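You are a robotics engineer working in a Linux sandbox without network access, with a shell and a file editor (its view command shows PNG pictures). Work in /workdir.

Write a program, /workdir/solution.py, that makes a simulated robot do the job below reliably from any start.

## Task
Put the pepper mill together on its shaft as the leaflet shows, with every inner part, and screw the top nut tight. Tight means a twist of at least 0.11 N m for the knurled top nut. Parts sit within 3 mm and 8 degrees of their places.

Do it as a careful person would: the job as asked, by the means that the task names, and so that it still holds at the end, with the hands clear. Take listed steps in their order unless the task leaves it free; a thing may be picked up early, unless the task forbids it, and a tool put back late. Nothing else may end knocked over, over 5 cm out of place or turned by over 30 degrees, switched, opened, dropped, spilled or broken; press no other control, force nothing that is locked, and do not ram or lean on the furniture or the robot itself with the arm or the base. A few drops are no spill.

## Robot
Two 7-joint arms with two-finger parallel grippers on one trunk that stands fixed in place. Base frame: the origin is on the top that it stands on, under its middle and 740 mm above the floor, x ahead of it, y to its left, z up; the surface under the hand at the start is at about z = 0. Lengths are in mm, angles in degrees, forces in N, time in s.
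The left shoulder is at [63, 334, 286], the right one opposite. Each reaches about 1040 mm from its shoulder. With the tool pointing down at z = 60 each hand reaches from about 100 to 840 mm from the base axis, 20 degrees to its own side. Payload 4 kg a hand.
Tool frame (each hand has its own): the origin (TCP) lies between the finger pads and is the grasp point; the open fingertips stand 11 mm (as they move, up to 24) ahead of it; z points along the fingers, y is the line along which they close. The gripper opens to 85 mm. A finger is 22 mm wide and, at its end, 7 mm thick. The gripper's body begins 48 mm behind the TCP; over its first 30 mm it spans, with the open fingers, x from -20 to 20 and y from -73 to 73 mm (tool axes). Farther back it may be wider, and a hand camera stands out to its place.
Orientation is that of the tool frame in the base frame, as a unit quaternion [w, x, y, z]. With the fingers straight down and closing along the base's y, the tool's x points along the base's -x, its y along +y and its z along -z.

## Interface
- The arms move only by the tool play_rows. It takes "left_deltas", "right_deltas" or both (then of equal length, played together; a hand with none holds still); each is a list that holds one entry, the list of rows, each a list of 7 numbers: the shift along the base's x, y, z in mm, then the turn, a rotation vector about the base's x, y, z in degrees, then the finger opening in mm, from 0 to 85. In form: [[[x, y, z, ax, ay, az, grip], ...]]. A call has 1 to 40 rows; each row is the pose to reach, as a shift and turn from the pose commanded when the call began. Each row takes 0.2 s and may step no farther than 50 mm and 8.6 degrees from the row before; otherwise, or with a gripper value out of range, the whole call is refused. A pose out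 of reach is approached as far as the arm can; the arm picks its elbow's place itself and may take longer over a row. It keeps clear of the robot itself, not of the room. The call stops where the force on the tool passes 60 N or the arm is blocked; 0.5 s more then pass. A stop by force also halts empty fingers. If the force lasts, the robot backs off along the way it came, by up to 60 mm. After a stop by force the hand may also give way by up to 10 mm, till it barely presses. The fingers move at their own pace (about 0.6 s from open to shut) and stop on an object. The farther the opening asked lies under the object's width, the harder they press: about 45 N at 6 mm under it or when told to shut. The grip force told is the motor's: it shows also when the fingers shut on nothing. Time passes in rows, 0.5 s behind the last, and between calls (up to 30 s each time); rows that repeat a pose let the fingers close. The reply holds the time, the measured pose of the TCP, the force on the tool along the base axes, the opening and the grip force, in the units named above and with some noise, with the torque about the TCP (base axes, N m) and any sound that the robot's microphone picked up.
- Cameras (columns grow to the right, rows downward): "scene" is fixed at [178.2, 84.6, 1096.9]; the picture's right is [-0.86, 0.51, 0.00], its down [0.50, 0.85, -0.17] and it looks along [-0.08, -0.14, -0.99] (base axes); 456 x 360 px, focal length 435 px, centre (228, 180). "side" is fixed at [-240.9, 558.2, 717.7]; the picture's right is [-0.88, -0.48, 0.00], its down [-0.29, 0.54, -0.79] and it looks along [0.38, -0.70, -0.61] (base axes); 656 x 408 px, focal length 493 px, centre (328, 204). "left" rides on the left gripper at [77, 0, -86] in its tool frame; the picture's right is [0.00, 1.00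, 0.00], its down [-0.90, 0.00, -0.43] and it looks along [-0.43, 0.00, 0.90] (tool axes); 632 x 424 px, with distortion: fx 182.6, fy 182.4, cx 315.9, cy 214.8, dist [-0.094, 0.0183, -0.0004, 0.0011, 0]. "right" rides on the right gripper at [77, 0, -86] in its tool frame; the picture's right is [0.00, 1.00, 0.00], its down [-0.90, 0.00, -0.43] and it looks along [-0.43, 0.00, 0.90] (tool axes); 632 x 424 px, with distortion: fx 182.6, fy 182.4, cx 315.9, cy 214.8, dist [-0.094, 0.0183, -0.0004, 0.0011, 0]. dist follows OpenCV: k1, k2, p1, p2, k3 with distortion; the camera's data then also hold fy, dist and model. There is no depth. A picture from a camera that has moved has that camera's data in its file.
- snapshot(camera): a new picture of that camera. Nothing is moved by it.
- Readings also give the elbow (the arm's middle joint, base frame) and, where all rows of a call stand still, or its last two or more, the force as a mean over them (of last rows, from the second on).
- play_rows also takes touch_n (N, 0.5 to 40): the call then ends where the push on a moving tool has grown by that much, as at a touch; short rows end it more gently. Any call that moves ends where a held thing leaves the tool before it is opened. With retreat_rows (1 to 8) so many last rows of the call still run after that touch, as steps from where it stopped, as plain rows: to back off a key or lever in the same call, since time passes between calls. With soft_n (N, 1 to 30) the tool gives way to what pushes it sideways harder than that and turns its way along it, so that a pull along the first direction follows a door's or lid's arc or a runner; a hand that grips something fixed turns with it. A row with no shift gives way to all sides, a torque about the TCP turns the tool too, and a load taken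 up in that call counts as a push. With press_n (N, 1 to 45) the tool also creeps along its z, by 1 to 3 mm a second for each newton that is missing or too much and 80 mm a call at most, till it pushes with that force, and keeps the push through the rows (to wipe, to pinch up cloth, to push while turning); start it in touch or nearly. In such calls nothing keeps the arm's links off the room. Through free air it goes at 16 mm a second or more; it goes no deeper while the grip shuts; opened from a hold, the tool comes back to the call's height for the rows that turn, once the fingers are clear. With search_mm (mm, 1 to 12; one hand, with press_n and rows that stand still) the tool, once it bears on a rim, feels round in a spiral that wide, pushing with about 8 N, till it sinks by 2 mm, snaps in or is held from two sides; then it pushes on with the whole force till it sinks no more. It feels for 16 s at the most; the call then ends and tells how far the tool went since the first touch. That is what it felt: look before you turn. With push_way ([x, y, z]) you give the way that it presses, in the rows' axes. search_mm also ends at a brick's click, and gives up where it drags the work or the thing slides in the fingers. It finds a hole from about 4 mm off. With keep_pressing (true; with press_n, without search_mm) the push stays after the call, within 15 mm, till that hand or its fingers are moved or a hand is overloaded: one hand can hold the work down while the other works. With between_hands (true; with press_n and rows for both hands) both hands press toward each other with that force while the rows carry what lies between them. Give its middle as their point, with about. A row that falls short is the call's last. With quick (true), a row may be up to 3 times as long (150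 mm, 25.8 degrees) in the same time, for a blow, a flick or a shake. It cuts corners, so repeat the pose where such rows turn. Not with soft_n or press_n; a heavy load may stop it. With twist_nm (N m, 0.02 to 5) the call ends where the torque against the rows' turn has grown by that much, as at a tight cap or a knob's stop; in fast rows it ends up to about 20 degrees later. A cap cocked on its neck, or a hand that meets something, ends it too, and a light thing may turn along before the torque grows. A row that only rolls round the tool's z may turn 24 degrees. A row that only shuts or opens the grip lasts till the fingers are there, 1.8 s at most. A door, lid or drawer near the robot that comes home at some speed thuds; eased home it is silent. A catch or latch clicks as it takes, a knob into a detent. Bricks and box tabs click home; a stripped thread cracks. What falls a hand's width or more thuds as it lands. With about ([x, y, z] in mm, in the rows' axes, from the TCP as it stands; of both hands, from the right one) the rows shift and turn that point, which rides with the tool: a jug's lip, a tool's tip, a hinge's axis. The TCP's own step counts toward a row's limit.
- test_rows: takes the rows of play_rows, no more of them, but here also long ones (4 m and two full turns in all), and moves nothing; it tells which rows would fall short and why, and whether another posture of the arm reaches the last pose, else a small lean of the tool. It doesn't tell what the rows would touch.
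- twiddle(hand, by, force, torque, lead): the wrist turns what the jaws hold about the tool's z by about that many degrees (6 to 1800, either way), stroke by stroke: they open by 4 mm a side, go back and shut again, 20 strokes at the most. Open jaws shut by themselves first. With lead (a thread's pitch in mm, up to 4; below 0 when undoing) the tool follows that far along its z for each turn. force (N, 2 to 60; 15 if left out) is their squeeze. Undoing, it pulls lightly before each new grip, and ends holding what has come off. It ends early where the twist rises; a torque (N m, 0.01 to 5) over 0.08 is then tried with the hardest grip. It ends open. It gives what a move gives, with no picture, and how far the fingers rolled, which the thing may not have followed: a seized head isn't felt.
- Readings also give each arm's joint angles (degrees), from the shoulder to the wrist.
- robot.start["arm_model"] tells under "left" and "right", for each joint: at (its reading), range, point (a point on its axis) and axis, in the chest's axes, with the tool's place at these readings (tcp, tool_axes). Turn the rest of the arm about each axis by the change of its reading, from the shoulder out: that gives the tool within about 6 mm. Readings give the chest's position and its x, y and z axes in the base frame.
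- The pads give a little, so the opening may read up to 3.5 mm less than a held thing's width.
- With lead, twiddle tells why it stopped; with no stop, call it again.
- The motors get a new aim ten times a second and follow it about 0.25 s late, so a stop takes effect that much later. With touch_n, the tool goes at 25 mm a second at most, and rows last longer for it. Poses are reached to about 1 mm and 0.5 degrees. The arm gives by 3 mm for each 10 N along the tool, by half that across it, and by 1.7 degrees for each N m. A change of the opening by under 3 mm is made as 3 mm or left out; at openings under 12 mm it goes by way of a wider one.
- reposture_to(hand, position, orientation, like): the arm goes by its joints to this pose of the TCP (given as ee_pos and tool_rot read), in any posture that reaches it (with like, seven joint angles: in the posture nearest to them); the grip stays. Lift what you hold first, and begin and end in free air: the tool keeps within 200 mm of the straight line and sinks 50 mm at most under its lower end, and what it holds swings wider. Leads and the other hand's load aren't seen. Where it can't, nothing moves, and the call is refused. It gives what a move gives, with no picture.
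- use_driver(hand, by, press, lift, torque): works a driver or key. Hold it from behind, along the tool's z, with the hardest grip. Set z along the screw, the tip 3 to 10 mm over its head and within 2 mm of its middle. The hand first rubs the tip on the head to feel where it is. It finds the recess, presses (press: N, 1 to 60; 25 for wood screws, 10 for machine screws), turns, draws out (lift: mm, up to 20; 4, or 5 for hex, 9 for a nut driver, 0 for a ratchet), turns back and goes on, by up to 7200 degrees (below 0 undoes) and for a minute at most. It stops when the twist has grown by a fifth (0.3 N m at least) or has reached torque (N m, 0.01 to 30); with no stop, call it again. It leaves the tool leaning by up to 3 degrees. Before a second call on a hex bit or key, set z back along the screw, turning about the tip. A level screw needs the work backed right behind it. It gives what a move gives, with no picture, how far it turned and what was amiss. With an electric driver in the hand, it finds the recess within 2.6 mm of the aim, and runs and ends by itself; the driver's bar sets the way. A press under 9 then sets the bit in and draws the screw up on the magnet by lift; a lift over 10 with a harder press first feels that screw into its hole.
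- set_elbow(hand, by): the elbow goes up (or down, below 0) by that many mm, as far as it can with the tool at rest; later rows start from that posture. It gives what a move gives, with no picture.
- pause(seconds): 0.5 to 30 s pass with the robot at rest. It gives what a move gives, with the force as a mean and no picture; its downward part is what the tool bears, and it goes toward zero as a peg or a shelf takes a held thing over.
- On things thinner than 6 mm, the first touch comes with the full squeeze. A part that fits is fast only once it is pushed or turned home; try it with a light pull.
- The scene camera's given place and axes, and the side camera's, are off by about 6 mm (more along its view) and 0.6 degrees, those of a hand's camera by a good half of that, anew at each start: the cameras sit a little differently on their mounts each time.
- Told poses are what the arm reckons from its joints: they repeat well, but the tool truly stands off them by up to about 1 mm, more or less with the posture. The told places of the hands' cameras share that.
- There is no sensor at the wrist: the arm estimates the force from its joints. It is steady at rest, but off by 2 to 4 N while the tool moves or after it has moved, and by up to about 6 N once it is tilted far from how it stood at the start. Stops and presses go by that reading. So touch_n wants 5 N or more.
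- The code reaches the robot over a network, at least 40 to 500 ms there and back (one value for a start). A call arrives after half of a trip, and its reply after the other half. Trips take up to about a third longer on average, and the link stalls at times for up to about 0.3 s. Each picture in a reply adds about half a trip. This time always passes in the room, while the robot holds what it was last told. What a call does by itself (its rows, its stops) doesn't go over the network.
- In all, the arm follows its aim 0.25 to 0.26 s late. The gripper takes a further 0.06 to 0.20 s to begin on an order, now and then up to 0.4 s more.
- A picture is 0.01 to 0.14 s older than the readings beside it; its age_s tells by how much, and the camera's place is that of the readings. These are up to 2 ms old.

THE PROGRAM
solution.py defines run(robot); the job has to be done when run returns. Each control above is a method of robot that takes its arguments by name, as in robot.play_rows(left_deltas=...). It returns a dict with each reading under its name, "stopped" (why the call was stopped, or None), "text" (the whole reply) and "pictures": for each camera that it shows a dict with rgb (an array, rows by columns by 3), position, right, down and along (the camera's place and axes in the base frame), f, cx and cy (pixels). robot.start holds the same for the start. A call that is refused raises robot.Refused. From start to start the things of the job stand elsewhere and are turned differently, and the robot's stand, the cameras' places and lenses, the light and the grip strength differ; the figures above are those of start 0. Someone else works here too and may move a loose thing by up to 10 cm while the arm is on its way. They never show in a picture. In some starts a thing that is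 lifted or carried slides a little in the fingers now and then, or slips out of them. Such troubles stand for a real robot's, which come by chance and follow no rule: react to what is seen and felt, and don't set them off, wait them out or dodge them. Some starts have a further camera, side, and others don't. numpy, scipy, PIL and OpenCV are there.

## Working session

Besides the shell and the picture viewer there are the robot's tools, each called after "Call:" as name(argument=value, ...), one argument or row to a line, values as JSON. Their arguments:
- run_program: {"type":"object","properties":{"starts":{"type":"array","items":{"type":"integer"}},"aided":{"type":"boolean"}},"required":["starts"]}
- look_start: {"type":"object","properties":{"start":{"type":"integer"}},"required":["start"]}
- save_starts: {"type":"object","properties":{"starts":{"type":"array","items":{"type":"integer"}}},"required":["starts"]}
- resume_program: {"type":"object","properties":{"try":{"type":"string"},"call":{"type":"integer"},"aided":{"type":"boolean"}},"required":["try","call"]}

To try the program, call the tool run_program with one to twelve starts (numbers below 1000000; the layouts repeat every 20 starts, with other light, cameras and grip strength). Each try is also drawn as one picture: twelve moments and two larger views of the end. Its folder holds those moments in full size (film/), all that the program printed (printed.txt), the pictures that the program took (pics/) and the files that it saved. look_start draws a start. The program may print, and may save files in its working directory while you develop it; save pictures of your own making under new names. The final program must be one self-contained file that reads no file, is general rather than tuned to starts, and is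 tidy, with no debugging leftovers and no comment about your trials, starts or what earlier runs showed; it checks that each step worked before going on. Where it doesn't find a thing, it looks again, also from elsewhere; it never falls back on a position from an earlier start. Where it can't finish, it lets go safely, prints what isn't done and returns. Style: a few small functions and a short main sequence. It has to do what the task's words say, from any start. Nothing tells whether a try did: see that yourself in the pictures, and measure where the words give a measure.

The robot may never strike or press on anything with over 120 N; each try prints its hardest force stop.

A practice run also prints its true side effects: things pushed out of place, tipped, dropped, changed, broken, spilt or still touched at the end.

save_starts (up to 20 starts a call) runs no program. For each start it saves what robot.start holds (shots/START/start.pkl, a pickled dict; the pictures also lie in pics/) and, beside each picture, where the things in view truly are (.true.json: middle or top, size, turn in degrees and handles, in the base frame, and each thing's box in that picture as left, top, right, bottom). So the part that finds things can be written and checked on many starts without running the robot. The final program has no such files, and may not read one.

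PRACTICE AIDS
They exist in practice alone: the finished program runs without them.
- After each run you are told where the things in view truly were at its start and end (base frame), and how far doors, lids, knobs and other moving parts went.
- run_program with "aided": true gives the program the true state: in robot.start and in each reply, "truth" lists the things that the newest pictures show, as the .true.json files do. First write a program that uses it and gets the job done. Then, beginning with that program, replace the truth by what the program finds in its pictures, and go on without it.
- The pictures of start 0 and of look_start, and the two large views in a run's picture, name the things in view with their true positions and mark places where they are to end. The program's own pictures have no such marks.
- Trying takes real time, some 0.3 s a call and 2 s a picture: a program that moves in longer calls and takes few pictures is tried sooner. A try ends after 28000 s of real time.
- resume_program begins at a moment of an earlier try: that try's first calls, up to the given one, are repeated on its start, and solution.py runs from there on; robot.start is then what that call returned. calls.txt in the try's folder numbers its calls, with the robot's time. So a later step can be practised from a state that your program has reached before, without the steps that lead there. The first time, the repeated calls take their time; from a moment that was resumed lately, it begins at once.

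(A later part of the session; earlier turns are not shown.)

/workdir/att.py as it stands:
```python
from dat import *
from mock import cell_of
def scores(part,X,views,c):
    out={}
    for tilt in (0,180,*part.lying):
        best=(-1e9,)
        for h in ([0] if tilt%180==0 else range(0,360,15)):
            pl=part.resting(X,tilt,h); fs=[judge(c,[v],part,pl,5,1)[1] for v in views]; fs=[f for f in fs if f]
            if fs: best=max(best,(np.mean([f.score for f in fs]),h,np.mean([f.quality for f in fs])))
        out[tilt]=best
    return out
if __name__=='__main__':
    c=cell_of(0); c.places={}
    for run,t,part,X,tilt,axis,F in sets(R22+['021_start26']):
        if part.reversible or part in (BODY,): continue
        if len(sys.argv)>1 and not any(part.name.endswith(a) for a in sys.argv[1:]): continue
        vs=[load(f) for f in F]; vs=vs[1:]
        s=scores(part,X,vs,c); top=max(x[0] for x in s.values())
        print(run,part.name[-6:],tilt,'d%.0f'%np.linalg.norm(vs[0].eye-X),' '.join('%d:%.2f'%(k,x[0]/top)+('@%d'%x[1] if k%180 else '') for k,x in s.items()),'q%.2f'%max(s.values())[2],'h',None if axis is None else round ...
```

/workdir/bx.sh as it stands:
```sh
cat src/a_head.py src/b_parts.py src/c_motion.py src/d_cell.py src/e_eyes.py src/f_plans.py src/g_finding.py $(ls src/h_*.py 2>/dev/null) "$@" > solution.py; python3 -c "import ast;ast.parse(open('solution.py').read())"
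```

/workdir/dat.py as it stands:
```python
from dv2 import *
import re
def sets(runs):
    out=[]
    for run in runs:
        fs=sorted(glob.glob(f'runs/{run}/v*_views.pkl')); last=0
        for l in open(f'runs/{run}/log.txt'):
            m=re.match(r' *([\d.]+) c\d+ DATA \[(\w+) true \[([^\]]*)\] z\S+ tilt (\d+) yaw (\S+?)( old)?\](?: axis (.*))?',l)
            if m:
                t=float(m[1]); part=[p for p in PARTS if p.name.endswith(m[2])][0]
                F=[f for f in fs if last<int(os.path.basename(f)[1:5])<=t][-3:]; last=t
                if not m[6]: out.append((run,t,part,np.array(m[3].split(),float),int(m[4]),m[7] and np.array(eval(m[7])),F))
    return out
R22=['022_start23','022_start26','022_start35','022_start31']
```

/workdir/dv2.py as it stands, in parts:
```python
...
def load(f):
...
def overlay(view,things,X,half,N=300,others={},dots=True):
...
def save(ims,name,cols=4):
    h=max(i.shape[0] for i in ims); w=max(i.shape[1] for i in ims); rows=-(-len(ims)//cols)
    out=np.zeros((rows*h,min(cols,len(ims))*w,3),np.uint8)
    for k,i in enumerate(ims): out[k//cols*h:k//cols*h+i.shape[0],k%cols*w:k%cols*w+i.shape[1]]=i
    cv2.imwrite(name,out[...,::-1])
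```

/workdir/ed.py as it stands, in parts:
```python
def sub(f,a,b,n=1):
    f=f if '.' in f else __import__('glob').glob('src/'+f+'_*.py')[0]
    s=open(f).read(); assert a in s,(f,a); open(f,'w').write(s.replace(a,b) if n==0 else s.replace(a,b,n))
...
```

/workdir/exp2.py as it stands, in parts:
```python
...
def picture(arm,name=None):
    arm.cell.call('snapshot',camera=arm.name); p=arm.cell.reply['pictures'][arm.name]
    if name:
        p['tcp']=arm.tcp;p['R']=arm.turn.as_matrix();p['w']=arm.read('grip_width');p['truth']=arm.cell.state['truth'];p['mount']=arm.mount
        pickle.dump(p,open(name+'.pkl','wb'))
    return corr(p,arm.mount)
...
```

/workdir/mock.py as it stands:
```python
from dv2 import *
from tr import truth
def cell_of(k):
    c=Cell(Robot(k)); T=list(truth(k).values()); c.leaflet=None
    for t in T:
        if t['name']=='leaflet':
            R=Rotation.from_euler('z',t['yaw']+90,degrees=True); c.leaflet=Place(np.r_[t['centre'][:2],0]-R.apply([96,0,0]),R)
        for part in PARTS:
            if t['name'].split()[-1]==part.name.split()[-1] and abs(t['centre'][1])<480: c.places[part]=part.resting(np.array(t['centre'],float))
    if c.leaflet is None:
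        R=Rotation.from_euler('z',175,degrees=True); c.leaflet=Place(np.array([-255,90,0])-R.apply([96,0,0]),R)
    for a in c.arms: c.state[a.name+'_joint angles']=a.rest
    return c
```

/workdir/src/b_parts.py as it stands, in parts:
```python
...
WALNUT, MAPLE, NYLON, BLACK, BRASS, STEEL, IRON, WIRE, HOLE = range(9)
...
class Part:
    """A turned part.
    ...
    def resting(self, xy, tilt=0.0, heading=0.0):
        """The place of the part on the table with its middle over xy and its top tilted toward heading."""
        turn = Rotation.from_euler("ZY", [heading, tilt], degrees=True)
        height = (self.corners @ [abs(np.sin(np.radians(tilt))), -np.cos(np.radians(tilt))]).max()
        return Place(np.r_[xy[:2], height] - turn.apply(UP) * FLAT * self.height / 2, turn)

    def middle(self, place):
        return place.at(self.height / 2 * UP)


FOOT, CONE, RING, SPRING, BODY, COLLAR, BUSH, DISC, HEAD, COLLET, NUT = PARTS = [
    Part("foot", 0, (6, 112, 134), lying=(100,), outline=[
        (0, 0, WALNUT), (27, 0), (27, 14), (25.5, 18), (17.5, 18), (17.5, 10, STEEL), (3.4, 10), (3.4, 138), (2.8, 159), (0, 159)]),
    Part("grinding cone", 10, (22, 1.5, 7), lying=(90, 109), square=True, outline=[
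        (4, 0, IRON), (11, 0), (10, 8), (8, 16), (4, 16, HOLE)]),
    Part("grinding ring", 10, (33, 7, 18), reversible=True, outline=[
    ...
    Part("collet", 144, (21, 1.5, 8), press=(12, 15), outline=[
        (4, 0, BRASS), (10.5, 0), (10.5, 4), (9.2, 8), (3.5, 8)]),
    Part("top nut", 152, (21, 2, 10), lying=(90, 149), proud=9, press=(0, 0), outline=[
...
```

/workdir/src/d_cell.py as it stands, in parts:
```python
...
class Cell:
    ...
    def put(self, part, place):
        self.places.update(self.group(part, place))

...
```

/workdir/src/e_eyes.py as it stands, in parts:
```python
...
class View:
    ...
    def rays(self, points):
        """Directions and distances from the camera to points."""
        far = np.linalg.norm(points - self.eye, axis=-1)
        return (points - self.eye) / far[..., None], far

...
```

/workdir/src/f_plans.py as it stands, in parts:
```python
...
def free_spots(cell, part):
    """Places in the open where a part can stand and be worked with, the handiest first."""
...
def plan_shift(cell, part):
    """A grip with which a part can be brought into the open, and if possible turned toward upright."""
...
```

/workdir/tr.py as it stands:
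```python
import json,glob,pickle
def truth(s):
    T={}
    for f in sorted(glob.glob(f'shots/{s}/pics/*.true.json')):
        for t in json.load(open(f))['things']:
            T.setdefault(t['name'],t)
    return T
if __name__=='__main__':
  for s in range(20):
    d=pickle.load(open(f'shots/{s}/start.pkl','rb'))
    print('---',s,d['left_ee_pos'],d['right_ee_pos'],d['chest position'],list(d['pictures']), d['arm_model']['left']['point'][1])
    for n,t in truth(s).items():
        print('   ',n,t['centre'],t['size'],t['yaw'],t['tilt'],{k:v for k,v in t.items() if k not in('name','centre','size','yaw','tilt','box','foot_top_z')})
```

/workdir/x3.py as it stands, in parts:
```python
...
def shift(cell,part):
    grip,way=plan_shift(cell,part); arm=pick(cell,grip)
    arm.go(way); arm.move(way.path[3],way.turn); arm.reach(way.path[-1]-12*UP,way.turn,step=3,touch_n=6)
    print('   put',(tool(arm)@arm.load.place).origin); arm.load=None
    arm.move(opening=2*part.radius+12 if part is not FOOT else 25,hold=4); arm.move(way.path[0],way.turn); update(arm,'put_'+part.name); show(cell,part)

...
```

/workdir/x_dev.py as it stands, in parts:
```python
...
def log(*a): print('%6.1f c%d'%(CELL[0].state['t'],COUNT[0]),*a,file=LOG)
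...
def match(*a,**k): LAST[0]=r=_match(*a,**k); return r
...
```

View /workdir/a.png

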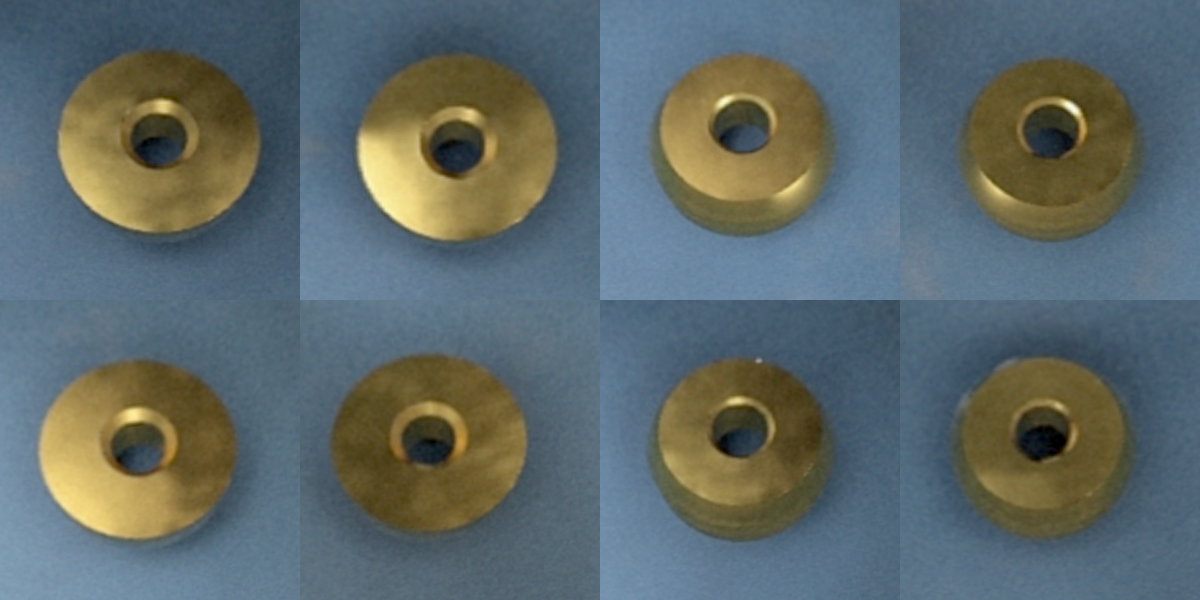

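```bash
cd /workdir && cat > lab.py <<'E'
from dat import *
def sets23(runs):
    out=[]
    for run in runs:
        fs=sorted(glob.glob(f'runs/{run}/v*_examine.pkl')); last=0
        for l in open(f'runs/{run}/log.txt'):
            m=re.match(r' *([\d.]+) c\d+ examine (\w+) .*-> \(array\(\[([^\]]*)\]\), (\d+), (\S+)\) q \S+ (?:\[\w+ true \[([^\]]*)\] z\S+ tilt (\d+) yaw (\S+?)( old)?\])?',l)
            if 'examine' in l and ' c' in l:
                t=float(l.split()[0]); F=[f for f in fs if last<int(os.path.basename(f)[1:5])<=t][-2:]; last=t
            if m:
                part=[p for p in PARTS if p.name.endswith(m[2])][0]
                X=np.array(m[3].split(','),float); tilt=int(m[7]) if m[7] and not m[9] else None
                out.append((run,t,part,X,tilt,int(m[4]),int(m[5]),F))
    return out
R23=[os.path.basename(f) for f in sorted(glob.glob('runs/023_*'))]
if __name__=='__main__':
    for r in sets23(R23): print(r[0],r[1],r[2].name,r[3],r[4:7],len(r[7]))
    for r in sets(R22+['021_start26']): print(r[0],r[1],r[2].name,r[3],r[4],len(r[6]))
E
python3 lab.py
```

```text
023_start24 179.4 collet [217.3 -13.    4. ] (None, 180, 0) 2
023_start24 231.1 collet [344.8 167.1   4. ] (0, 180, 0) 2
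023_start24 325.1 collet [223.8 111.    4. ] (180, 180, 0) 2
023_start24 437.8 collet [200.3  43.8  10.5] (90, 90, -120) 2
023_start24 539.6 collet [200.    3.2   4. ] (0, 0, 0) 2
023_start25 192.1 collet [222.5  41.3   4. ] (180, 180, 0) 2
023_start25 290.7 collet [208.9  26.7  10.5] (90, 90, -120) 2
023_start25 394.2 collet [186.8   1.6   4. ] (0, 0, 0) 2
023_start25 446.7 drive disc [186.9  41.4   4.5] (0, 0, 0) 2
023_start25 519.0 grinding cone [203.3  12.6   8. ] (180, 180, 0) 2
023_start25 594.9 grinding cone [259.   45.4   8. ] (None, 180, 0) 2
023_start25 702.9 grinding cone [256.6  47.3  11. ] (90, 90, -105) 2
023_start25 807.7 grinding cone [262.6  50.2   8. ] (0, 0, 0) 2
023_start25 863.1 top nut [ 128.2 -208.6    9. ] (0, 0, 0) 2
023_start25 921.4 collet [ 133.4 -110.1    4. ] (0, 0, 0) 2
023_start28 204.0 collet [299.7  35.1   4. ] (180, 180, 0) 2
023_start28 320.8 collet [127.1  -5.5   4. ] (None, 180, 0) 2
023_start28 419.7 collet [139.3 -17.3  10.5] (90, 90, 134) 2
023_start28 501.6 collet [243.7   2.6   4. ] (0, 0, 0) 2
023_start28 570.5 collet [246.9 -52.1   4. ] (0, 0, 0) 2
023_start28 609.4 drive disc [172.3 140.2   4.5] (0, 0, 0) 2
023_start30 176.7 collet [198.   -5.1   4. ] (0, 0, 0) 2
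022_start23 205.0 collet [245.   0.   4.] 0 3
022_start23 360.3 drive disc [309. -85.   5.] 0 3
022_start23 438.4 drive disc [156.  85.  15.] 90 3
022_start26 160.3 collar [ 174. -142.    5.] 0 3
022_start26 255.9 collar [188.  88.  26.] 90 3
022_start26 360.2 collar [187.  92.   5.] 180 3
022_start26 497.7 grinding ring [281. -53.   9.] 0 3
022_start26 597.4 grinding ring [172. 151.  17.] 90 3
022_start26 778.3 grinding ring [156. 178.   9.] 180 3
022_start26 1002.2 collet [229.  -1.   4.] 0 3
022_start26 1186.2 top nut [ 283. -153.    9.] 0 3
022_start26 1442.8 drive disc [228. 106.   5.] 0 3
022_start35 239.6 collet [202. -29.   4.] 0 3
022_start35 369.4 drive disc [75. 42.  5.] 0 3
022_start35 606.4 grinding cone [272.  -1.   8.] 0 3
022_start35 836.0 guide bush [ 204. -118.    9.] 0 3
022_start35 944.9 guide bush [ 246. -104.   16.] 90 3
022_start35 1048.1 guide bush [ 253. -103.    9.] 180 3
022_start35 1219.7 grinding ring [250. -62.  17.] 90 3
022_start35 1324.6 grinding ring [247. -51.   9.] 180 3
022_start35 1505.3 grinding ring [248. -56.   9.] 0 3
022_start31 160.1 collar [209. 174.   5.] 0 3
022_start31 259.3 collar [179. -94.  26.] 90 3
022_start31 660.5 grinding ring [111.  54.   9.] 0 3
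022_start31 766.1 grinding ring [ 184. -212.   17.] 90 3
022_start31 875.8 grinding ring [ 187. -208.    9.] 180 3
022_start31 1104.9 collet [172.  60.   4.] 0 3
022_start31 1334.5 top nut [201.  15.   9.] 0 3
022_start31 1531.8 drive disc [108. 123.   5.] 0 3
022_start31 1640.8 drive disc [139. 136.  15.] 90 3
021_start26 150.8 grinding ring [281. -53.   9.] 0 3
021_start26 227.4 grinding ring [186.  31.  17.] 90 3
021_start26 311.0 grinding ring [186.  29.   9.] 180 3
021_start26 351.2 collar [ 174. -142.    5.] 0 3
021_start26 423.3 collar [ 169. -135.   26.] 90 3
021_start26 505.8 drive disc [245. -14.   5.] 0 3
021_start26 598.3 drive disc [154. -30.  15.] 90 3
021_start26 674.5 collet [244. -15.   4.] 0 3
021_start26 733.5 collet [273. -61.   4.] 0 3
021_start26 768.8 collet [273. -61.   4.] 0 3
021_start26 823.4 collet [270. -55.   4.] 0 3
021_start26 878.1 collet [268. -50.   4.] 0 3
021_start26 914.4 top nut [ 283. -153.    9.] 0 3
021_start26 1002.4 top nut [218. 102.  11.] 90 3
021_start26 1097.8 top nut [219. 110.  10.] 149 3
021_start26 1134.5 grinding cone [204. -48.   8.] 0 3
021_start26 1214.7 grinding cone [230. -15.  11.] 90 3
021_start26 1372.1 grinding cone [229. -12.  10.] 109 3
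021_start26 1453.0 grinding cone [231. -22.   8.] 0 3
021_start26 1527.0 grinding cone [232. -14.  11.] 90 3
021_start26 1604.4 guide bush [214. -76.   9.] 0 3
021_start26 1691.9 guide bush [120.  31.   9.] 0 3
021_start26 1778.0 guide bush [142. 105.  16.] 90 3
021_start26 1847.5 head [216. -75.  20.] 0 3
021_start26 1928.4 head [260. 150.  27.] 90 3
021_start26 1985.4 head [258. 150.  27.] 90 3
021_start26 2049.0 head [258. 150.  27.] 90 3
021_start26 2107.2 head [258. 150.  27.] 90 3
021_start26 2149.4 body [ 91. -61.  46.] 0 3
021_start26 2227.6 body [ 214. -200.   26.] 92 3
```

```bash
cd /workdir && cat > fitc.py <<'E'
from lab import *
from mock import cell_of
import scipy.optimize as so
def data(part):
    D=[]
    for run,t,p,X,tilt,tj,h,F in sets23(R23):
        if p is part and tj%180==0: D.append((run,t,X,tj if tilt is None else tilt,[load(f) for f in F]))
    for run,t,p,X,tilt,axis,F in sets(R22):
        if p is part and tilt%180==0: D.append((run,t,X,tilt,[load(f) for f in F[1:]]))
    return D
def variant(part,outline):
    return Part(part.name,part.seat,part.band,outline,part.lying)
def sc(part,X,tilt,v,reach=3): 
    return match([v],{part:part.resting(X,tilt)},reach)
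def report(part,D):
    out=[]
    for run,t,X,tilt,vs in D:
        a=[sc(part,X,tilt,v,5) for v in vs]; b=[sc(part,X,180-tilt,v,5) for v in vs]
        out.append('%d:%.2f(q%.1f)'%(tilt,sum(x.score for x in b)/sum(x.score for x in a),np.mean([x.quality for x in a])))
    print(' '.join(out))
if __name__=='__main__':
    D=data(COLLET); report(COLLET,D)
    # refine X per view
    items=[(X+sc(COLLET,X,tilt,v,5).shift,tilt,v) for run,t,X,tilt,vs in D for v in vs]
    def mk(x): return variant(COLLET,[(x[0],0,BRASS),(x[1],0),(x[2],x[3]),(x[4],8),(x[5],8),(x[6],7.4),(x[6],1.2)])
    def f(x):
        p=mk(x); s=0
        for X,tilt,v in items:
            s+=sc(p,X,tilt,v,0.8).score/ (v.picture['f']/np.linalg.norm(v.eye-X))**2
        return s/len(items)
    x=np.array([4.4,10.5,10.5,4,8.8,3.8,3.2]); best=f(x); print(best)
    for step in (0.4,0.2):
      for rep in range(2):
        for i in range(len(x)):
            for s in (step,-step):
                y=x.copy(); y[i]+=s*(3 if i==3 else 1); g=f(y)
                if g>best: x,best=y,g; break
        print(x,best,flush=True)
    report(mk(x),D)
E
time python3 fitc.py
```

```text
180:0.74(q2.0) 0:0.96(q2.4) 180:0.72(q1.8) 0:0.94(q2.5) 180:0.77(q2.1) 0:0.86(q2.6) 0:0.87(q2.6) 180:0.75(q1.8) 180:0.69(q2.4) 0:0.84(q1.9) 0:0.99(q3.1) 0:0.89(q2.6) 0:0.88(q2.7) 0:0.89(q2.7) 0:0.90(q2.7) 0:0.85(q2.5)
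838.5344961475471
[ 4.8 10.9 10.9  5.2  9.2  4.2  3.2] 1052.355571139048
[ 5.2 11.3 10.5  5.2  9.2  4.6  3.2] 1074.4466218348857
[ 5.4 11.3 10.7  5.2  9.2  4.8  3.2] 1079.6245565848985
[ 5.6 11.3 10.7  5.2  9.2  5.   3.2] 1081.4598046820595
180:0.58(q2.6) 0:0.69(q2.6) 180:0.67(q2.1) 0:0.69(q2.6) 180:0.68(q2.6) 0:0.65(q2.5) 0:0.65(q2.5) 180:0.61(q2.2) 180:0.64(q2.9) 0:0.51(q2.0) 0:0.81(q3.1) 0:0.68(q2.6) 0:0.64(q2.6) 0:0.67(q2.7) 0:0.68(q2.5) 0:0.60(q2.5)
real	0m15.626s
user	0m15.514s
sys	0m0.168s
```

```bash
cd /workdir && cat > t.py <<'E'
from fitc import *
D=data(COLLET)
for o in ([(4.6,0,BRASS),(10.5,0),(10.5,5),(8.8,8),(3.8,8),(3.2,7.4),(3.2,1.4)],
          [(4.6,0,BRASS),(10.7,0),(10.5,5),(8.8,8),(3.5,8),(3.2,1.4)],
          [(4.6,0,BRASS),(10.7,0),(10.5,5),(8.8,8),(3.5,8)],
          [(4.6,0,BRASS),(10.7,0),(10.5,4),(8.8,8),(3.5,8)],
          [(4.6,0,BRASS),(10.8,0),(10.6,5),(9,8),(3.5,8)],
          [(4.6,0,BRASS),(10.5,0),(10.5,5),(8.7,8),(3.5,8)],
          ):
    print(o); report(variant(COLLET,o),D)
p=variant(COLLET,[(4.6,0,BRASS),(10.7,0),(10.5,5),(8.8,8),(3.5,8)])
ims=[]
for run,t,X,tilt,vs in D[:4]+D[10:12]:
    for v in vs:
        Y=X+sc(p,X,tilt,v,5).shift; ims.append(overlay(v,{p:p.resting(Y,tilt)},Y,16,250))
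save(ims,'a.png',4)
E
python3 t.py
```

```text
[(4.6, 0, 4), (10.5, 0), (10.5, 5), (8.8, 8), (3.8, 8), (3.2, 7.4), (3.2, 1.4)]
180:0.77(q2.0) 0:1.09(q2.2) 180:0.75(q1.8) 0:1.04(q2.3) 180:0.75(q2.2) 0:0.91(q2.5) 0:0.89(q2.6) 180:0.77(q1.8) 180:0.71(q2.4) 0:0.87(q1.8) 0:1.05(q2.9) 0:0.93(q2.6) 0:0.92(q2.6) 0:0.98(q2.5) 0:0.90(q2.6) 0:0.92(q2.3)
[(4.6, 0, 4), (10.7, 0), (10.5, 5), (8.8, 8), (3.5, 8), (3.2, 1.4)]
180:0.72(q2.1) 0:0.98(q2.3) 180:0.62(q2.1) 0:0.94(q2.5) 180:0.65(q2.5) 0:0.83(q2.5) 0:0.82(q2.6) 180:0.69(q1.9) 180:0.63(q2.8) 0:0.75(q1.9) 0:1.00(q3.0) 0:0.86(q2.6) 0:0.83(q2.6) 0:0.89(q2.6) 0:0.83(q2.7) 0:0.82(q2.4)
[(4.6, 0, 4), (10.7, 0), (10.5, 5), (8.8, 8), (3.5, 8)]
180:0.72(q2.0) 0:1.02(q2.2) 180:0.67(q2.0) 0:0.96(q2.4) 180:0.68(q2.3) 0:0.82(q2.5) 0:0.82(q2.6) 180:0.72(q1.8) 180:0.65(q2.6) 0:0.77(q1.9) 0:0.97(q3.0) 0:0.87(q2.6) 0:0.84(q2.6) 0:0.88(q2.6) 0:0.81(q2.7) 0:0.83(q2.4)
[(4.6, 0, 4), (10.7, 0), (10.5, 4), (8.8, 8), (3.5, 8)]
180:0.69(q2.0) 0:1.07(q2.2) 180:0.63(q2.0) 0:0.99(q2.3) 180:0.64(q2.3) 0:0.85(q2.5) 0:0.84(q2.6) 180:0.69(q1.8) 180:0.62(q2.6) 0:0.81(q1.8) 0:0.97(q3.0) 0:0.88(q2.6) 0:0.87(q2.6) 0:0.91(q2.5) 0:0.84(q2.7) 0:0.86(q2.3)
[(4.6, 0, 4), (10.8, 0), (10.6, 5), (9, 8), (3.5, 8)]
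180:0.69(q2.1) 0:0.90(q2.4) 180:0.65(q2.0) 0:0.88(q2.5) 180:0.67(q2.4) 0:0.76(q2.6) 0:0.76(q2.7) 180:0.67(q1.9) 180:0.63(q2.7) 0:0.70(q1.9) 0:0.91(q3.0) 0:0.82(q2.6) 0:0.78(q2.7) 0:0.81(q2.7) 0:0.76(q2.7) 0:0.74(q2.5)
[(4.6, 0, 4), (10.5, 0), (10.5, 5), (8.7, 8), (3.5, 8)]
180:0.79(q1.9) 0:1.06(q2.2) 180:0.75(q1.8) 0:1.02(q2.3) 180:0.78(q2.1) 0:0.91(q2.4) 0:0.89(q2.6) 180:0.75(q1.7) 180:0.75(q2.4) 0:0.87(q1.8) 0:1.03(q2.9) 0:0.92(q2.6) 0:0.91(q2.5) 0:0.96(q2.5) 0:0.87(q2.7) 0:0.92(q2.3)
```

View /workdir/a.png

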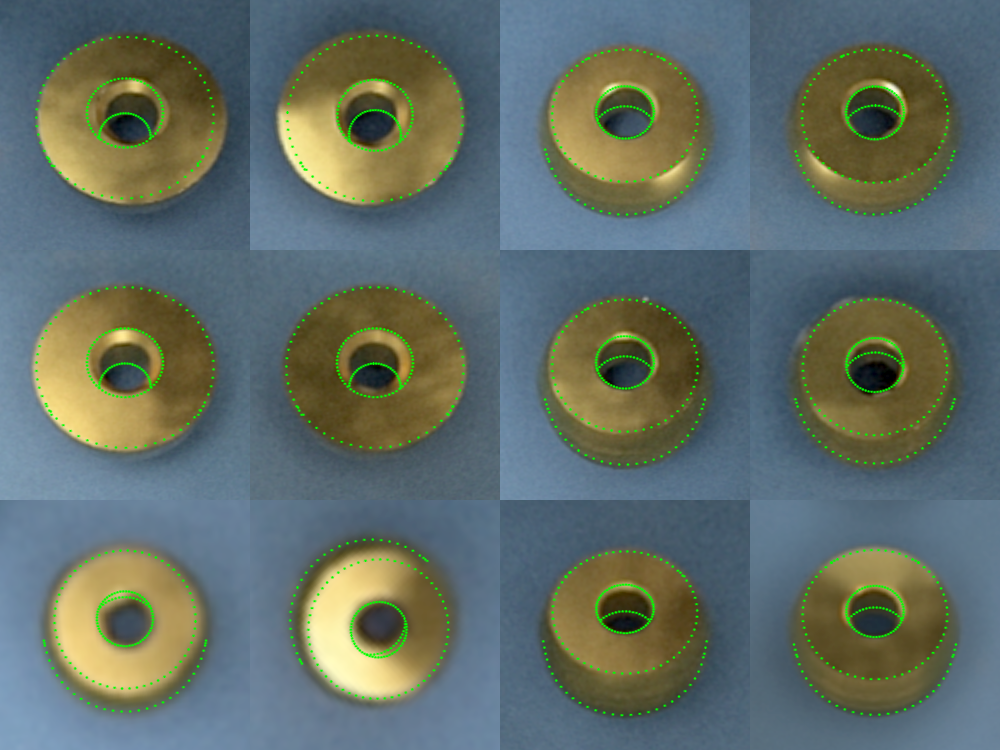

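```bash
cd /workdir && cat > t.py <<'E'
from fitc import *
import fitc
def sc3(part,X,tilt,v,reach=5):
    pl=part.resting(X,tilt); ray=v.rays(part.middle(pl))[0]
    return match([v],{part:pl},reach,axes=np.array([[1,0,0],[0,1,0],ray]))
def report(part,D):
    out=[]
    for run,t,X,tilt,vs in D:
        a=[sc3(part,X,tilt,v,5) for v in vs]; b=[sc3(part,X,180-tilt,v,5) for v in vs]
        out.append('%d:%.2f(%.0f|%.0f)'%(tilt,sum(x.score for x in b)/sum(x.score for x in a),np.mean([x.shift[2] for x in a]),np.mean([x.shift[2] for x in b])))
    print(' '.join(out))
D=data(COLLET)
t=time.time(); report(COLLET,D); print(time.time()-t)
for o in ([(4.6,0,BRASS),(10.5,0),(10.5,5),(8.8,8),(3.8,8),(3.2,7.4),(3.2,1.4)],
          [(4.6,0,BRASS),(10.5,0),(10.5,4),(8.8,8),(3.5,8),(3.2,1.4)],
          [(4.6,0,BRASS),(10.5,0),(10.5,5),(8.8,8),(3.5,8)],
          [(4.6,0,BRASS),(10.5,0),(10.5,4),(8.8,8),(3.5,8)],
          [(4.6,0,BRASS),(10.5,0),(10.5,4),(8.5,8),(3.5,8)],
          ):
    print(o); report(variant(COLLET,o),D)
for p in (CONE,NUT,DISC): print(p.name); report(p,data(p))
E
python3 t.py
```

```text
180:0.76(3|1) 0:0.93(1|-0) 180:0.70(2|3) 0:0.91(2|-1) 180:0.78(3|6) 0:0.88(0|-2) 0:0.90(-0|-3) 180:0.70(2|4) 180:0.75(5|7) 0:0.87(0|-1) 0:1.03(3|-5) 0:0.90(-0|-2) 0:0.92(0|-2) 0:0.90(1|-5) 0:0.96(0|-3) 0:0.87(1|-2)
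2.3214402198791504
[(4.6, 0, 4), (10.5, 0), (10.5, 5), (8.8, 8), (3.8, 8), (3.2, 7.4), (3.2, 1.4)]
180:0.71(4|1) 0:0.95(2|-1) 180:0.75(2|4) 0:0.94(3|-1) 180:0.81(3|6) 0:0.91(2|-2) 0:0.98(0|-2) 180:0.75(2|4) 180:0.75(5|7) 0:0.90(0|-1) 0:1.07(3|-5) 0:0.94(1|-2) 0:0.99(0|-2) 0:0.91(2|-4) 0:0.95(1|-3) 0:0.89(2|-2)
[(4.6, 0, 4), (10.5, 0), (10.5, 4), (8.8, 8), (3.5, 8), (3.2, 1.4)]
180:0.67(4|1) 0:0.93(2|-0) 180:0.67(2|-1) 0:0.91(3|-1) 180:0.75(3|7) 0:0.87(2|-3) 0:0.90(1|-2) 180:0.66(2|4) 180:0.71(5|7) 0:0.87(0|-1) 0:1.06(3|-5) 0:0.90(2|-2) 0:0.92(1|-2) 0:0.90(2|-4) 0:0.94(2|-2) 0:0.85(2|-2)
[(4.6, 0, 4), (10.5, 0), (10.5, 5), (8.8, 8), (3.5, 8)]
180:0.71(4|2) 0:0.95(2|-1) 180:0.75(2|-1) 0:0.92(2|-1) 180:0.81(3|6) 0:0.93(0|-2) 0:0.95(0|-3) 180:0.77(2|4) 180:0.75(4|7) 0:0.89(0|-1) 0:1.03(4|-5) 0:0.93(0|-2) 0:0.97(0|-2) 0:0.89(2|-5) 0:0.92(1|-3) 0:0.88(2|-2)
[(4.6, 0, 4), (10.5, 0), (10.5, 4), (8.8, 8), (3.5, 8)]
180:0.66(4|2) 0:0.96(2|-1) 180:0.70(2|-1) 0:0.92(3|-0) 180:0.78(3|7) 0:0.89(1|-2) 0:0.94(0|-3) 180:0.69(3|4) 180:0.71(5|7) 0:0.91(0|-1) 0:1.04(5|-5) 0:0.91(2|-2) 0:0.94(1|-2) 0:0.89(3|-5) 0:0.93(2|-3) 0:0.88(2|-1)
[(4.6, 0, 4), (10.5, 0), (10.5, 4), (8.5, 8), (3.5, 8)]
180:0.68(4|2) 0:1.04(2|-1) 180:0.71(2|4) 0:0.97(3|-1) 180:0.74(3|-0) 0:0.98(1|-2) 0:0.96(1|-2) 180:0.71(3|5) 180:0.69(5|7) 0:1.00(0|-1) 0:1.08(4|-5) 0:0.96(1|-2) 0:1.00(1|-2) 0:0.92(3|-4) 0:0.95(3|-3) 0:0.92(2|-1)
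grinding cone
180:0.47(-1|5) 180:0.49(-1|7) 0:0.78(-1|-6) 0:1.01(-1|-6)
top nut
0:1.20(-4|-6) 0:1.20(-4|-6) 0:1.22(-3|-6)
drive disc
0:0.99(-1|-1) 0:1.00(0|-0) 0:1.00(-1|-0) 0:1.01(1|1) 0:0.99(-2|-2) 0:1.02(0|0)
```

```bash
cd /workdir && cat mock.py ed.py && python3 - <<'E'
from ed import *
sub('b','(4, 0, BRASS), (10.5, 0), (10.5, 4), (9.2, 8), (3.5, 8)','(4.6, 0, BRASS), (11, 0), (10.7, 5), (9.1, 8), (3.5, 8)')
E
cat > t.py <<'E'
from fitc import *
report(COLLET,data(COLLET))
for p in (CONE,NUT,DISC): print(p.name); report(p,data(p))
E
python3 t.py; python3 att.py collet
```

```text
from dv2 import *
from tr import truth
def cell_of(k):
    c=Cell(Robot(k)); T=list(truth(k).values()); c.leaflet=None
    for t in T:
        if t['name']=='leaflet':
            R=Rotation.from_euler('z',t['yaw']+90,degrees=True); c.leaflet=Place(np.r_[t['centre'][:2],0]-R.apply([96,0,0]),R)
        for part in PARTS:
            if t['name'].split()[-1]==part.name.split()[-1] and abs(t['centre'][1])<480: c.places[part]=part.resting(np.array(t['centre'],float))
    if c.leaflet is None:
        R=Rotation.from_euler('z',175,degrees=True); c.leaflet=Place(np.array([-255,90,0])-R.apply([96,0,0]),R)
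    for a in c.arms: c.state[a.name+'_joint angles']=a.rest
    return c
def sub(f,a,b,n=1):
    f=f if '.' in f else __import__('glob').glob('src/'+f+'_*.py')[0]
    s=open(f).read(); assert a in s,(f,a); open(f,'w').write(s.replace(a,b) if n==0 else s.replace(a,b,n))
def cut(f,a,b,new):
    f=__import__('glob').glob('src/'+f+'_*.py')[0]; s=open(f).read(); i=s.index(a); j=s.index(b,i) if b else len(s); open(f,'w').write(s[:i]+new+s[j:])
180:0.62(q2.3) 0:0.81(q2.5) 180:0.66(q2.1) 0:0.80(q2.6) 180:0.67(q2.5) 0:0.71(q2.6) 0:0.71(q2.6) 180:0.64(q2.0) 180:0.62(q2.8) 0:0.63(q1.9) 0:0.86(q3.1) 0:0.76(q2.6) 0:0.71(q2.6) 0:0.74(q2.7) 0:0.70(q2.7) 0:0.68(q2.5)
grinding cone
180:0.45(q2.6) 180:0.44(q2.8) 0:0.63(q2.5) 0:0.78(q2.4)
top nut
0:0.84(q1.9) 0:0.80(q1.7) 0:0.84(q1.8)
drive disc
0:1.00(q3.3) 0:1.00(q3.5) 0:1.00(q3.5) 0:1.01(q3.4) 0:0.99(q3.6) 0:1.01(q2.7)
022_start23 collet 0 d61 0:1.00 180:0.71 90:0.34@285 q2.64 h 0
022_start26 collet 0 d76 0:1.00 180:0.74 90:0.38@300 q2.70 h 0
022_start35 collet 0 d72 0:1.00 180:0.70 90:0.32@90 q2.66 h 0
022_start31 collet 0 d64 0:1.00 180:0.68 90:0.31@345 q2.48 h 0
021_start26 collet 0 d152 0:1.00 180:0.83 90:0.41@0 q3.20 h None
021_start26 collet 0 d135 0:1.28 180:1.94 90:1.00@210 q-1.45 h None
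021_start26 collet 0 d117 0:1.00 180:0.80 90:0.35@0 q3.13 h None
021_start26 collet 0 d117 0:1.00 180:0.81 90:0.36@0 q3.16 h None
021_start26 collet 0 d117 0:1.00 180:0.81 90:0.36@0 q3.14 h None
```

```bash
cd /workdir && cat > smoke.py <<'E'
from mock import *
import sys
k=int(sys.argv[1]); rng=np.random.default_rng(k)
for part in PARTS:
    out=[]
    for tilt in (0,*part.lying,*([] if part.reversible or part is FOOT else [180])):
        c=cell_of(k); sp=free_spots(c,part)[1 if part is not FOOT else 0]
        c.put(part,part.resting(sp,tilt,rng.uniform(0,360))); t=time.time()
        try:
            g=plan_shift(c,part); out.append('%d->%s(s%.0f,%.1fs)'%(tilt,g.load.goal,g.way.score,time.time()-t))
        except Trouble as e: out.append('%d:NONE'%tilt)
    print(part.name,*out,flush=True)
E
(python3 smoke.py 3 > s3.txt 2>&1 & python3 smoke.py 16 > s16.txt 2>&1; wait); cat s3.txt s16.txt; sh bx.sh x_dev.py
```

```text
foot 0->0(s16,4.1s) 100->100(s25,4.8s)
grinding cone 0->0(s18,1.8s) 90->-30(s20,3.1s) 109->-34(s29,3.0s) 180->-90(s23,2.4s)
grinding ring 0->0(s16,1.8s) 90->-30(s20,4.6s)
spring 0->0(s16,1.7s) 90->-15(s24,4.4s)
body 0->0(s16,2.1s) 92->-92(s19,2.5s) 180:NONE
collar 0->0(s17,1.7s) 90->-30(s20,5.0s)
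guide bush 0->0(s17,1.6s) 68->-8(s17,3.2s) 90->-30(s20,3.0s) 180->-90(s32,2.4s)
drive disc 0->0(s17,1.6s) 90->-30(s23,3.2s) 180->-90(s32,2.4s)
head 0->0(s16,1.8s) 90->-30(s20,3.3s) 130->90(s23,3.4s) 180->-90(s23,3.0s)
collet 0->0(s17,1.7s) 90->-30(s20,3.0s) 180->-90(s36,2.3s)
top nut 0->0(s17,1.7s) 90->-30(s20,2.9s) 149->-89(s17,3.3s) 180->-90(s24,2.4s)
foot 0->0(s16,4.4s) 100->-100(s16,4.9s)
grinding cone 0->0(s18,1.8s) 90->-30(s23,3.1s) 109->-34(s28,2.9s) 180->-90(s23,2.4s)
grinding ring 0->0(s16,1.7s) 90->-30(s20,4.6s)
spring 0->0(s16,1.7s) 90->-15(s24,4.4s)
body 0->0(s16,2.2s) 92->-2(s28,2.6s) 180:NONE
collar 0->0(s16,1.8s) 90->-30(s21,5.2s)
guide bush 0->0(s16,1.7s) 68->-8(s17,3.3s) 90->-30(s20,3.0s) 180->-90(s32,2.3s)
drive disc 0->0(s17,1.7s) 90->-30(s21,3.2s) 180->-90(s32,2.5s)
head 0->0(s16,1.9s) 90->35(s30,3.1s) 130->90(s23,3.4s) 180->-90(s23,2.3s)
collet 0->0(s17,1.7s) 90->50(s25,2.8s) 180->-90(s36,2.2s)
top nut 0->0(s17,1.6s) 90->-30(s21,2.8s) 149->-89(s16,3.0s) 180->-90(s24,2.1s)
```

Call:
run_program(
  starts=[1,7,16,2],
  aided=true,
)

```text
start 1: the program ran to its end; ended at 1004 s after 402 calls; force stops 0; side effects: mill body on the floor; picture: runs/024_start1/film.png
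truly, at the start (base frame, mm): pepper mill foot middle [136.0, -156.0, 80.0], turned -70.0 degrees; grinding cone middle [40.0, 152.0, 8.0], turned -141.0 degrees; grinding ring middle [155.0, 21.0, 9.0], turned 18.0 degrees; mill spring middle [238.0, 249.0, 9.0], turned 76.0 degrees; mill body middle [118.0, -48.0, 46.0], turned -168.0 degrees; maple collar middle [241.0, -102.0, 5.0], turned -126.0 degrees; guide bush middle [136.0, -253.0, 9.0], turned 28.0 degrees; drive disc middle [317.0, 220.0, 5.0], turned 111.0 degrees; mill head middle [225.0, 60.0, 20.0], turned -101.0 degrees; brass collet middle [126.0, 102.0, 4.0], turned 82.0 degrees; knurled top nut middle [254.0, -229.0, 9.0], turned 105.0 degrees; leaflet middle [485.0, 58.0, 133.0], turned -88.0 degrees; blackwood handle middle [300.0, -690.0, 40.0], turned 90.0 degrees
truly, at the end (base frame, mm): pepper mill foot middle [138.0, -159.0, 80.0], turned -69.0 degrees; grinding cone middle [138.0, -158.0, 18.0], turned -159.0 degrees; grinding ring middle [138.0, -159.0, 19.0], turned -72.0 degrees; mill spring middle [138.0, -160.0, 35.0], turned 0.0 degrees; mill body middle [-218.0, -232.0, -714.0], turned 110.0 degrees; maple collar middle [241.0, -102.0, 5.0], turned -126.0 degrees; guide bush middle [136.0, -253.0, 9.0], turned 28.0 degrees; drive disc middle [317.0, 220.0, 5.0], turned 111.0 degrees; mill head middle [225.0, 60.0, 20.0], turned -101.0 degrees; brass collet middle [126.0, 102.0, 4.0], turned 82.0 degrees; knurled top nut middle [254.0, -229.0, 9.0], turned 105.0 degrees; walnut spindle middle [260.0, 655.0, 57.0], turned 90.0 degrees; walnut spindle middle [260.0, 605.0, 57.0], turned 90.0 degrees; walnut spindle middle [260.0, 705.0, 57.0], turned 90.0 degrees; walnut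 spindle middle [260.0, 555.0, 57.0], turned 90.0 degrees; padauk handle middle [210.0, -690.0, 40.0], turned 90.0 degrees
Trouble: the grinding cone slipped out of the fingers
Trouble: the body slipped out of the fingers
Trouble: the right arm did not get through
Trouble: the right arm did not get through
Trouble: the right arm did not get through
Trouble: the right arm did not get through
Trouble: play_rows was refused: row 1 steps farther than a row can; nothing moved
Trouble: the right arm did not get through
Trouble: the right arm did not get through
Trouble: the right arm did not get through
Trouble: the left arm did not get through
Trouble: the right arm did not get through
Trouble: the left arm did not get through
Trouble: the left arm did not get through
Trouble: no free way for the right arm
Trouble: play_rows was refused: row 1 steps farther than a row can; nothing moved
Trouble: the right arm did not get through
Trouble: the right arm did not get through
Trouble: play_rows was refused: row 1 steps farther than a row can; nothing moved
Trouble: the right arm did not get through
Trouble: the right arm did not get through
Trouble: the left arm did not get through
Trouble: the left arm did not get through
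Trouble: the left arm did not get through
Trouble: the left arm did not get through
Trouble: the right arm did not get through
Trouble: the right arm did not get through
Trouble: the left arm did not get through
Trouble: the right arm did not get through
Trouble: no free way for the right arm
Trouble: the right arm did not get through
Not done: fitting the body, fitting the collar, fitting the guide bush, fitting the drive disc, fitting the head, fitting the collet, screwing the top nut tight

start 7: the program ran to its end; ended at 1261 s after 545 calls; force stops 0; side effects: none; picture: runs/024_start7/film.png
truly, at the start (base frame, mm): pepper mill foot middle [206.0, 136.0, 80.0], turned 86.0 degrees; grinding cone middle [274.0, -219.0, 8.0], turned -146.0 degrees; grinding ring middle [290.0, -362.0, 9.0], turned -167.0 degrees; mill spring middle [313.0, 156.0, 9.0], turned 141.0 degrees; mill body middle [238.0, -155.0, 46.0], turned 20.0 degrees; maple collar middle [330.0, -133.0, 5.0], turned -84.0 degrees; guide bush middle [70.0, -175.0, 9.0], turned 154.0 degrees; drive disc middle [128.0, 199.0, 5.0], turned -31.0 degrees; mill head middle [196.0, 250.0, 20.0], turned 93.0 degrees; brass collet middle [281.0, -432.0, 4.0], turned -12.0 degrees; knurled top nut middle [148.0, -22.0, 9.0], turned 57.0 degrees; leaflet middle [488.0, -80.0, 133.0], turned -86.0 degrees
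truly, at the end (base frame, mm): pepper mill foot middle [207.0, 141.0, 80.0], turned 24.0 degrees; grinding cone middle [207.0, 141.0, 18.0], turned 115.0 degrees; grinding ring middle [207.0, 142.0, 19.0], turned 91.0 degrees; mill spring middle [207.0, 141.0, 35.0], turned 98.0 degrees; mill body middle [207.0, 142.0, 64.0], turned -12.0 degrees; maple collar middle [207.0, 142.0, 99.0], turned -129.0 degrees; guide bush middle [207.0, 142.0, 109.0], turned -151.0 degrees; drive disc middle [207.0, 141.0, 123.0], turned -67.0 degrees; mill head middle [207.0, 142.0, 124.0], turned 103.0 degrees; brass collet middle [207.0, 142.0, 148.0], turned 89.0 degrees; knurled top nut middle [207.0, 141.0, 161.0], turned 14.0 degrees; acorn finial middle [70.0, 545.0, 12.0], turned 90.0 degrees; padauk handle middle [210.0, -790.0, 40.0], turned 90.0 degrees; acorn finial middle [70.0, 490.0, 12.0], turned 90.0 degrees
Trouble: the grinding ring is gone from its place
Trouble: the grinding ring slipped out of the fingers
Trouble: the left arm did not get through
Trouble: the grinding ring slipped out of the fingers
Trouble: the guide bush slipped out of the fingers
The mill is together and its top nut is tight.

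start 16: the program ran to its end; ended at 4222 s after 1752 calls; force stops 0; side effects: none; picture: runs/024_start16/film.png
truly, at the start (base frame, mm): pepper mill foot middle [163.0, 3.0, 80.0], turned -48.0 degrees; grinding cone middle [-76.0, 37.0, 8.0], turned -169.0 degrees; grinding ring middle [-6.0, 247.0, 9.0], turned 30.0 degrees; mill body middle [236.0, 259.0, 46.0], turned 34.0 degrees; maple collar middle [109.0, -166.0, 5.0], turned -134.0 degrees; guide bush middle [172.0, 158.0, 9.0], turned -108.0 degrees; drive disc middle [-58.0, 97.0, 5.0], turned -92.0 degrees; mill head middle [24.0, 90.0, 20.0], turned -171.0 degrees; brass collet middle [214.0, 352.0, 4.0], turned -155.0 degrees; knurled top nut middle [163.0, 328.0, 9.0], turned 13.0 degrees
truly, at the end (base frame, mm): pepper mill foot middle [162.0, 3.0, 80.0], turned -54.0 degrees; grinding cone middle [162.0, 3.0, 18.0], turned -56.0 degrees; grinding ring middle [162.0, 2.0, 19.0], turned 57.0 degrees; mill body middle [162.0, 2.0, 64.0], turned 57.0 degrees; maple collar middle [276.0, 0.0, 5.0], turned -64.0 degrees; guide bush middle [172.0, 158.0, 9.0], turned -108.0 degrees; drive disc middle [-58.0, 97.0, 5.0], turned -92.0 degrees; mill head middle [24.0, 90.0, 20.0], turned -171.0 degrees; brass collet middle [214.0, 352.0, 4.0], turned -155.0 degrees; knurled top nut middle [163.0, 328.0, 9.0], turned 13.0 degrees; walnut spindle middle [-10.0, -555.0, 57.0], turned -90.0 degrees; walnut spindle middle [-10.0, -505.0, 57.0], turned -90.0 degrees; basket dish middle [60.0, -715.0, 9.0], turned 90.0 degrees; walnut spindle middle [-10.0, -455.0, 57.0], turned -90.0 degrees; acorn finial middle [110.0, -495.0, 12.0], turned -90.0 degrees; acorn finial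 middle [180.0, -495.0, 12.0], turned -90.0 degrees
Trouble: the spring is gone from its place
Trouble: not found: collar
Trouble: not found: collar
Trouble: not found: collar
Trouble: not found: collar
Trouble: not found: collar
Trouble: not found: collar
Trouble: not found: collar
Trouble: not found: collar
Trouble: not found: collar
Trouble: not found: collar
Trouble: not found: collar
Trouble: not found: collar
Trouble: not found: collar
Trouble: not found: collar
Trouble: not found: collar
Trouble: not found: collar
Trouble: not found: collar
Trouble: not found: collar
Trouble: not found: collar
Trouble: not found: collar
Trouble: not found: collar
Trouble: not found: collar
Trouble: not found: collar
Trouble: not found: collar
Trouble: not found: collar
Trouble: not found: collar
Trouble: not found: collar
Not done: fitting the collar, fitting the guide bush, fitting the drive disc, fitting the head, fitting the collet, screwing the top nut tight

start 2: the program ran to its end; ended at 1189 s after 512 calls; force stops 0; side effects: none; picture: runs/024_start2/film.png
truly, at the start (base frame, mm): pepper mill foot middle [104.0, 219.0, 80.0], turned 80.0 degrees; grinding cone middle [197.0, -30.0, 8.0], turned -94.0 degrees; grinding ring middle [169.0, -221.0, 9.0], turned 15.0 degrees; mill spring middle [251.0, 210.0, 9.0], turned 133.0 degrees; mill body middle [271.0, -93.0, 46.0], turned 87.0 degrees; maple collar middle [206.0, 107.0, 5.0], turned 121.0 degrees; guide bush middle [208.0, -85.0, 9.0], turned 72.0 degrees; drive disc middle [84.0, 131.0, 5.0], turned -30.0 degrees; mill head middle [269.0, 377.0, 20.0], turned -148.0 degrees; brass collet middle [116.0, -263.0, 4.0], turned -61.0 degrees; knurled top nut middle [212.0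, -305.0, 9.0], turned -2.0 degrees; leaflet middle [451.0, 15.0, 133.0], turned -79.0 degrees
truly, at the end (base frame, mm): pepper mill foot middle [221.0, 37.0, 80.0], turned 57.0 degrees; grinding cone middle [221.0, 37.0, 18.0], turned -124.0 degrees; grinding ring middle [221.0, 37.0, 19.0], turned 24.0 degrees; mill spring middle [221.0, 37.0, 35.0], turned 44.0 degrees; mill body middle [221.0, 37.0, 64.0], turned 85.0 degrees; maple collar middle [221.0, 37.0, 99.0], turned -167.0 degrees; guide bush middle [221.0, 37.0, 109.0], turned 84.0 degrees; drive disc middle [221.0, 37.0, 122.0], turned -123.0 degrees; mill head middle [221.0, 37.0, 124.0], turned -106.0 degrees; brass collet middle [220.0, 37.0, 148.0], turned -64.0 degrees; knurled top nut middle [221.0, 37.0, 161.0], turned -9.0 degrees; walnut spindle middle [260.0, 605.0, 57.0], turned 90.0 degrees; walnut spindle middle [260.0, 655.0, 57.0], turned 90.0 degrees; walnut spindle middle [260.0, 555.0, 57.0], turned 90.0 degrees; walnut spindle middle [260.0, 705.0, 57.0], turned 90.0 degrees; padauk handle middle [210.0, -690.0, 40.0], turned 90.0 degrees
Trouble: the foot is not between the fingers
Trouble: stopped in row 1 (right hand): the held thing left the tool; the commanded pose is now the measured one
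The mill is together and its top nut is tight.
```

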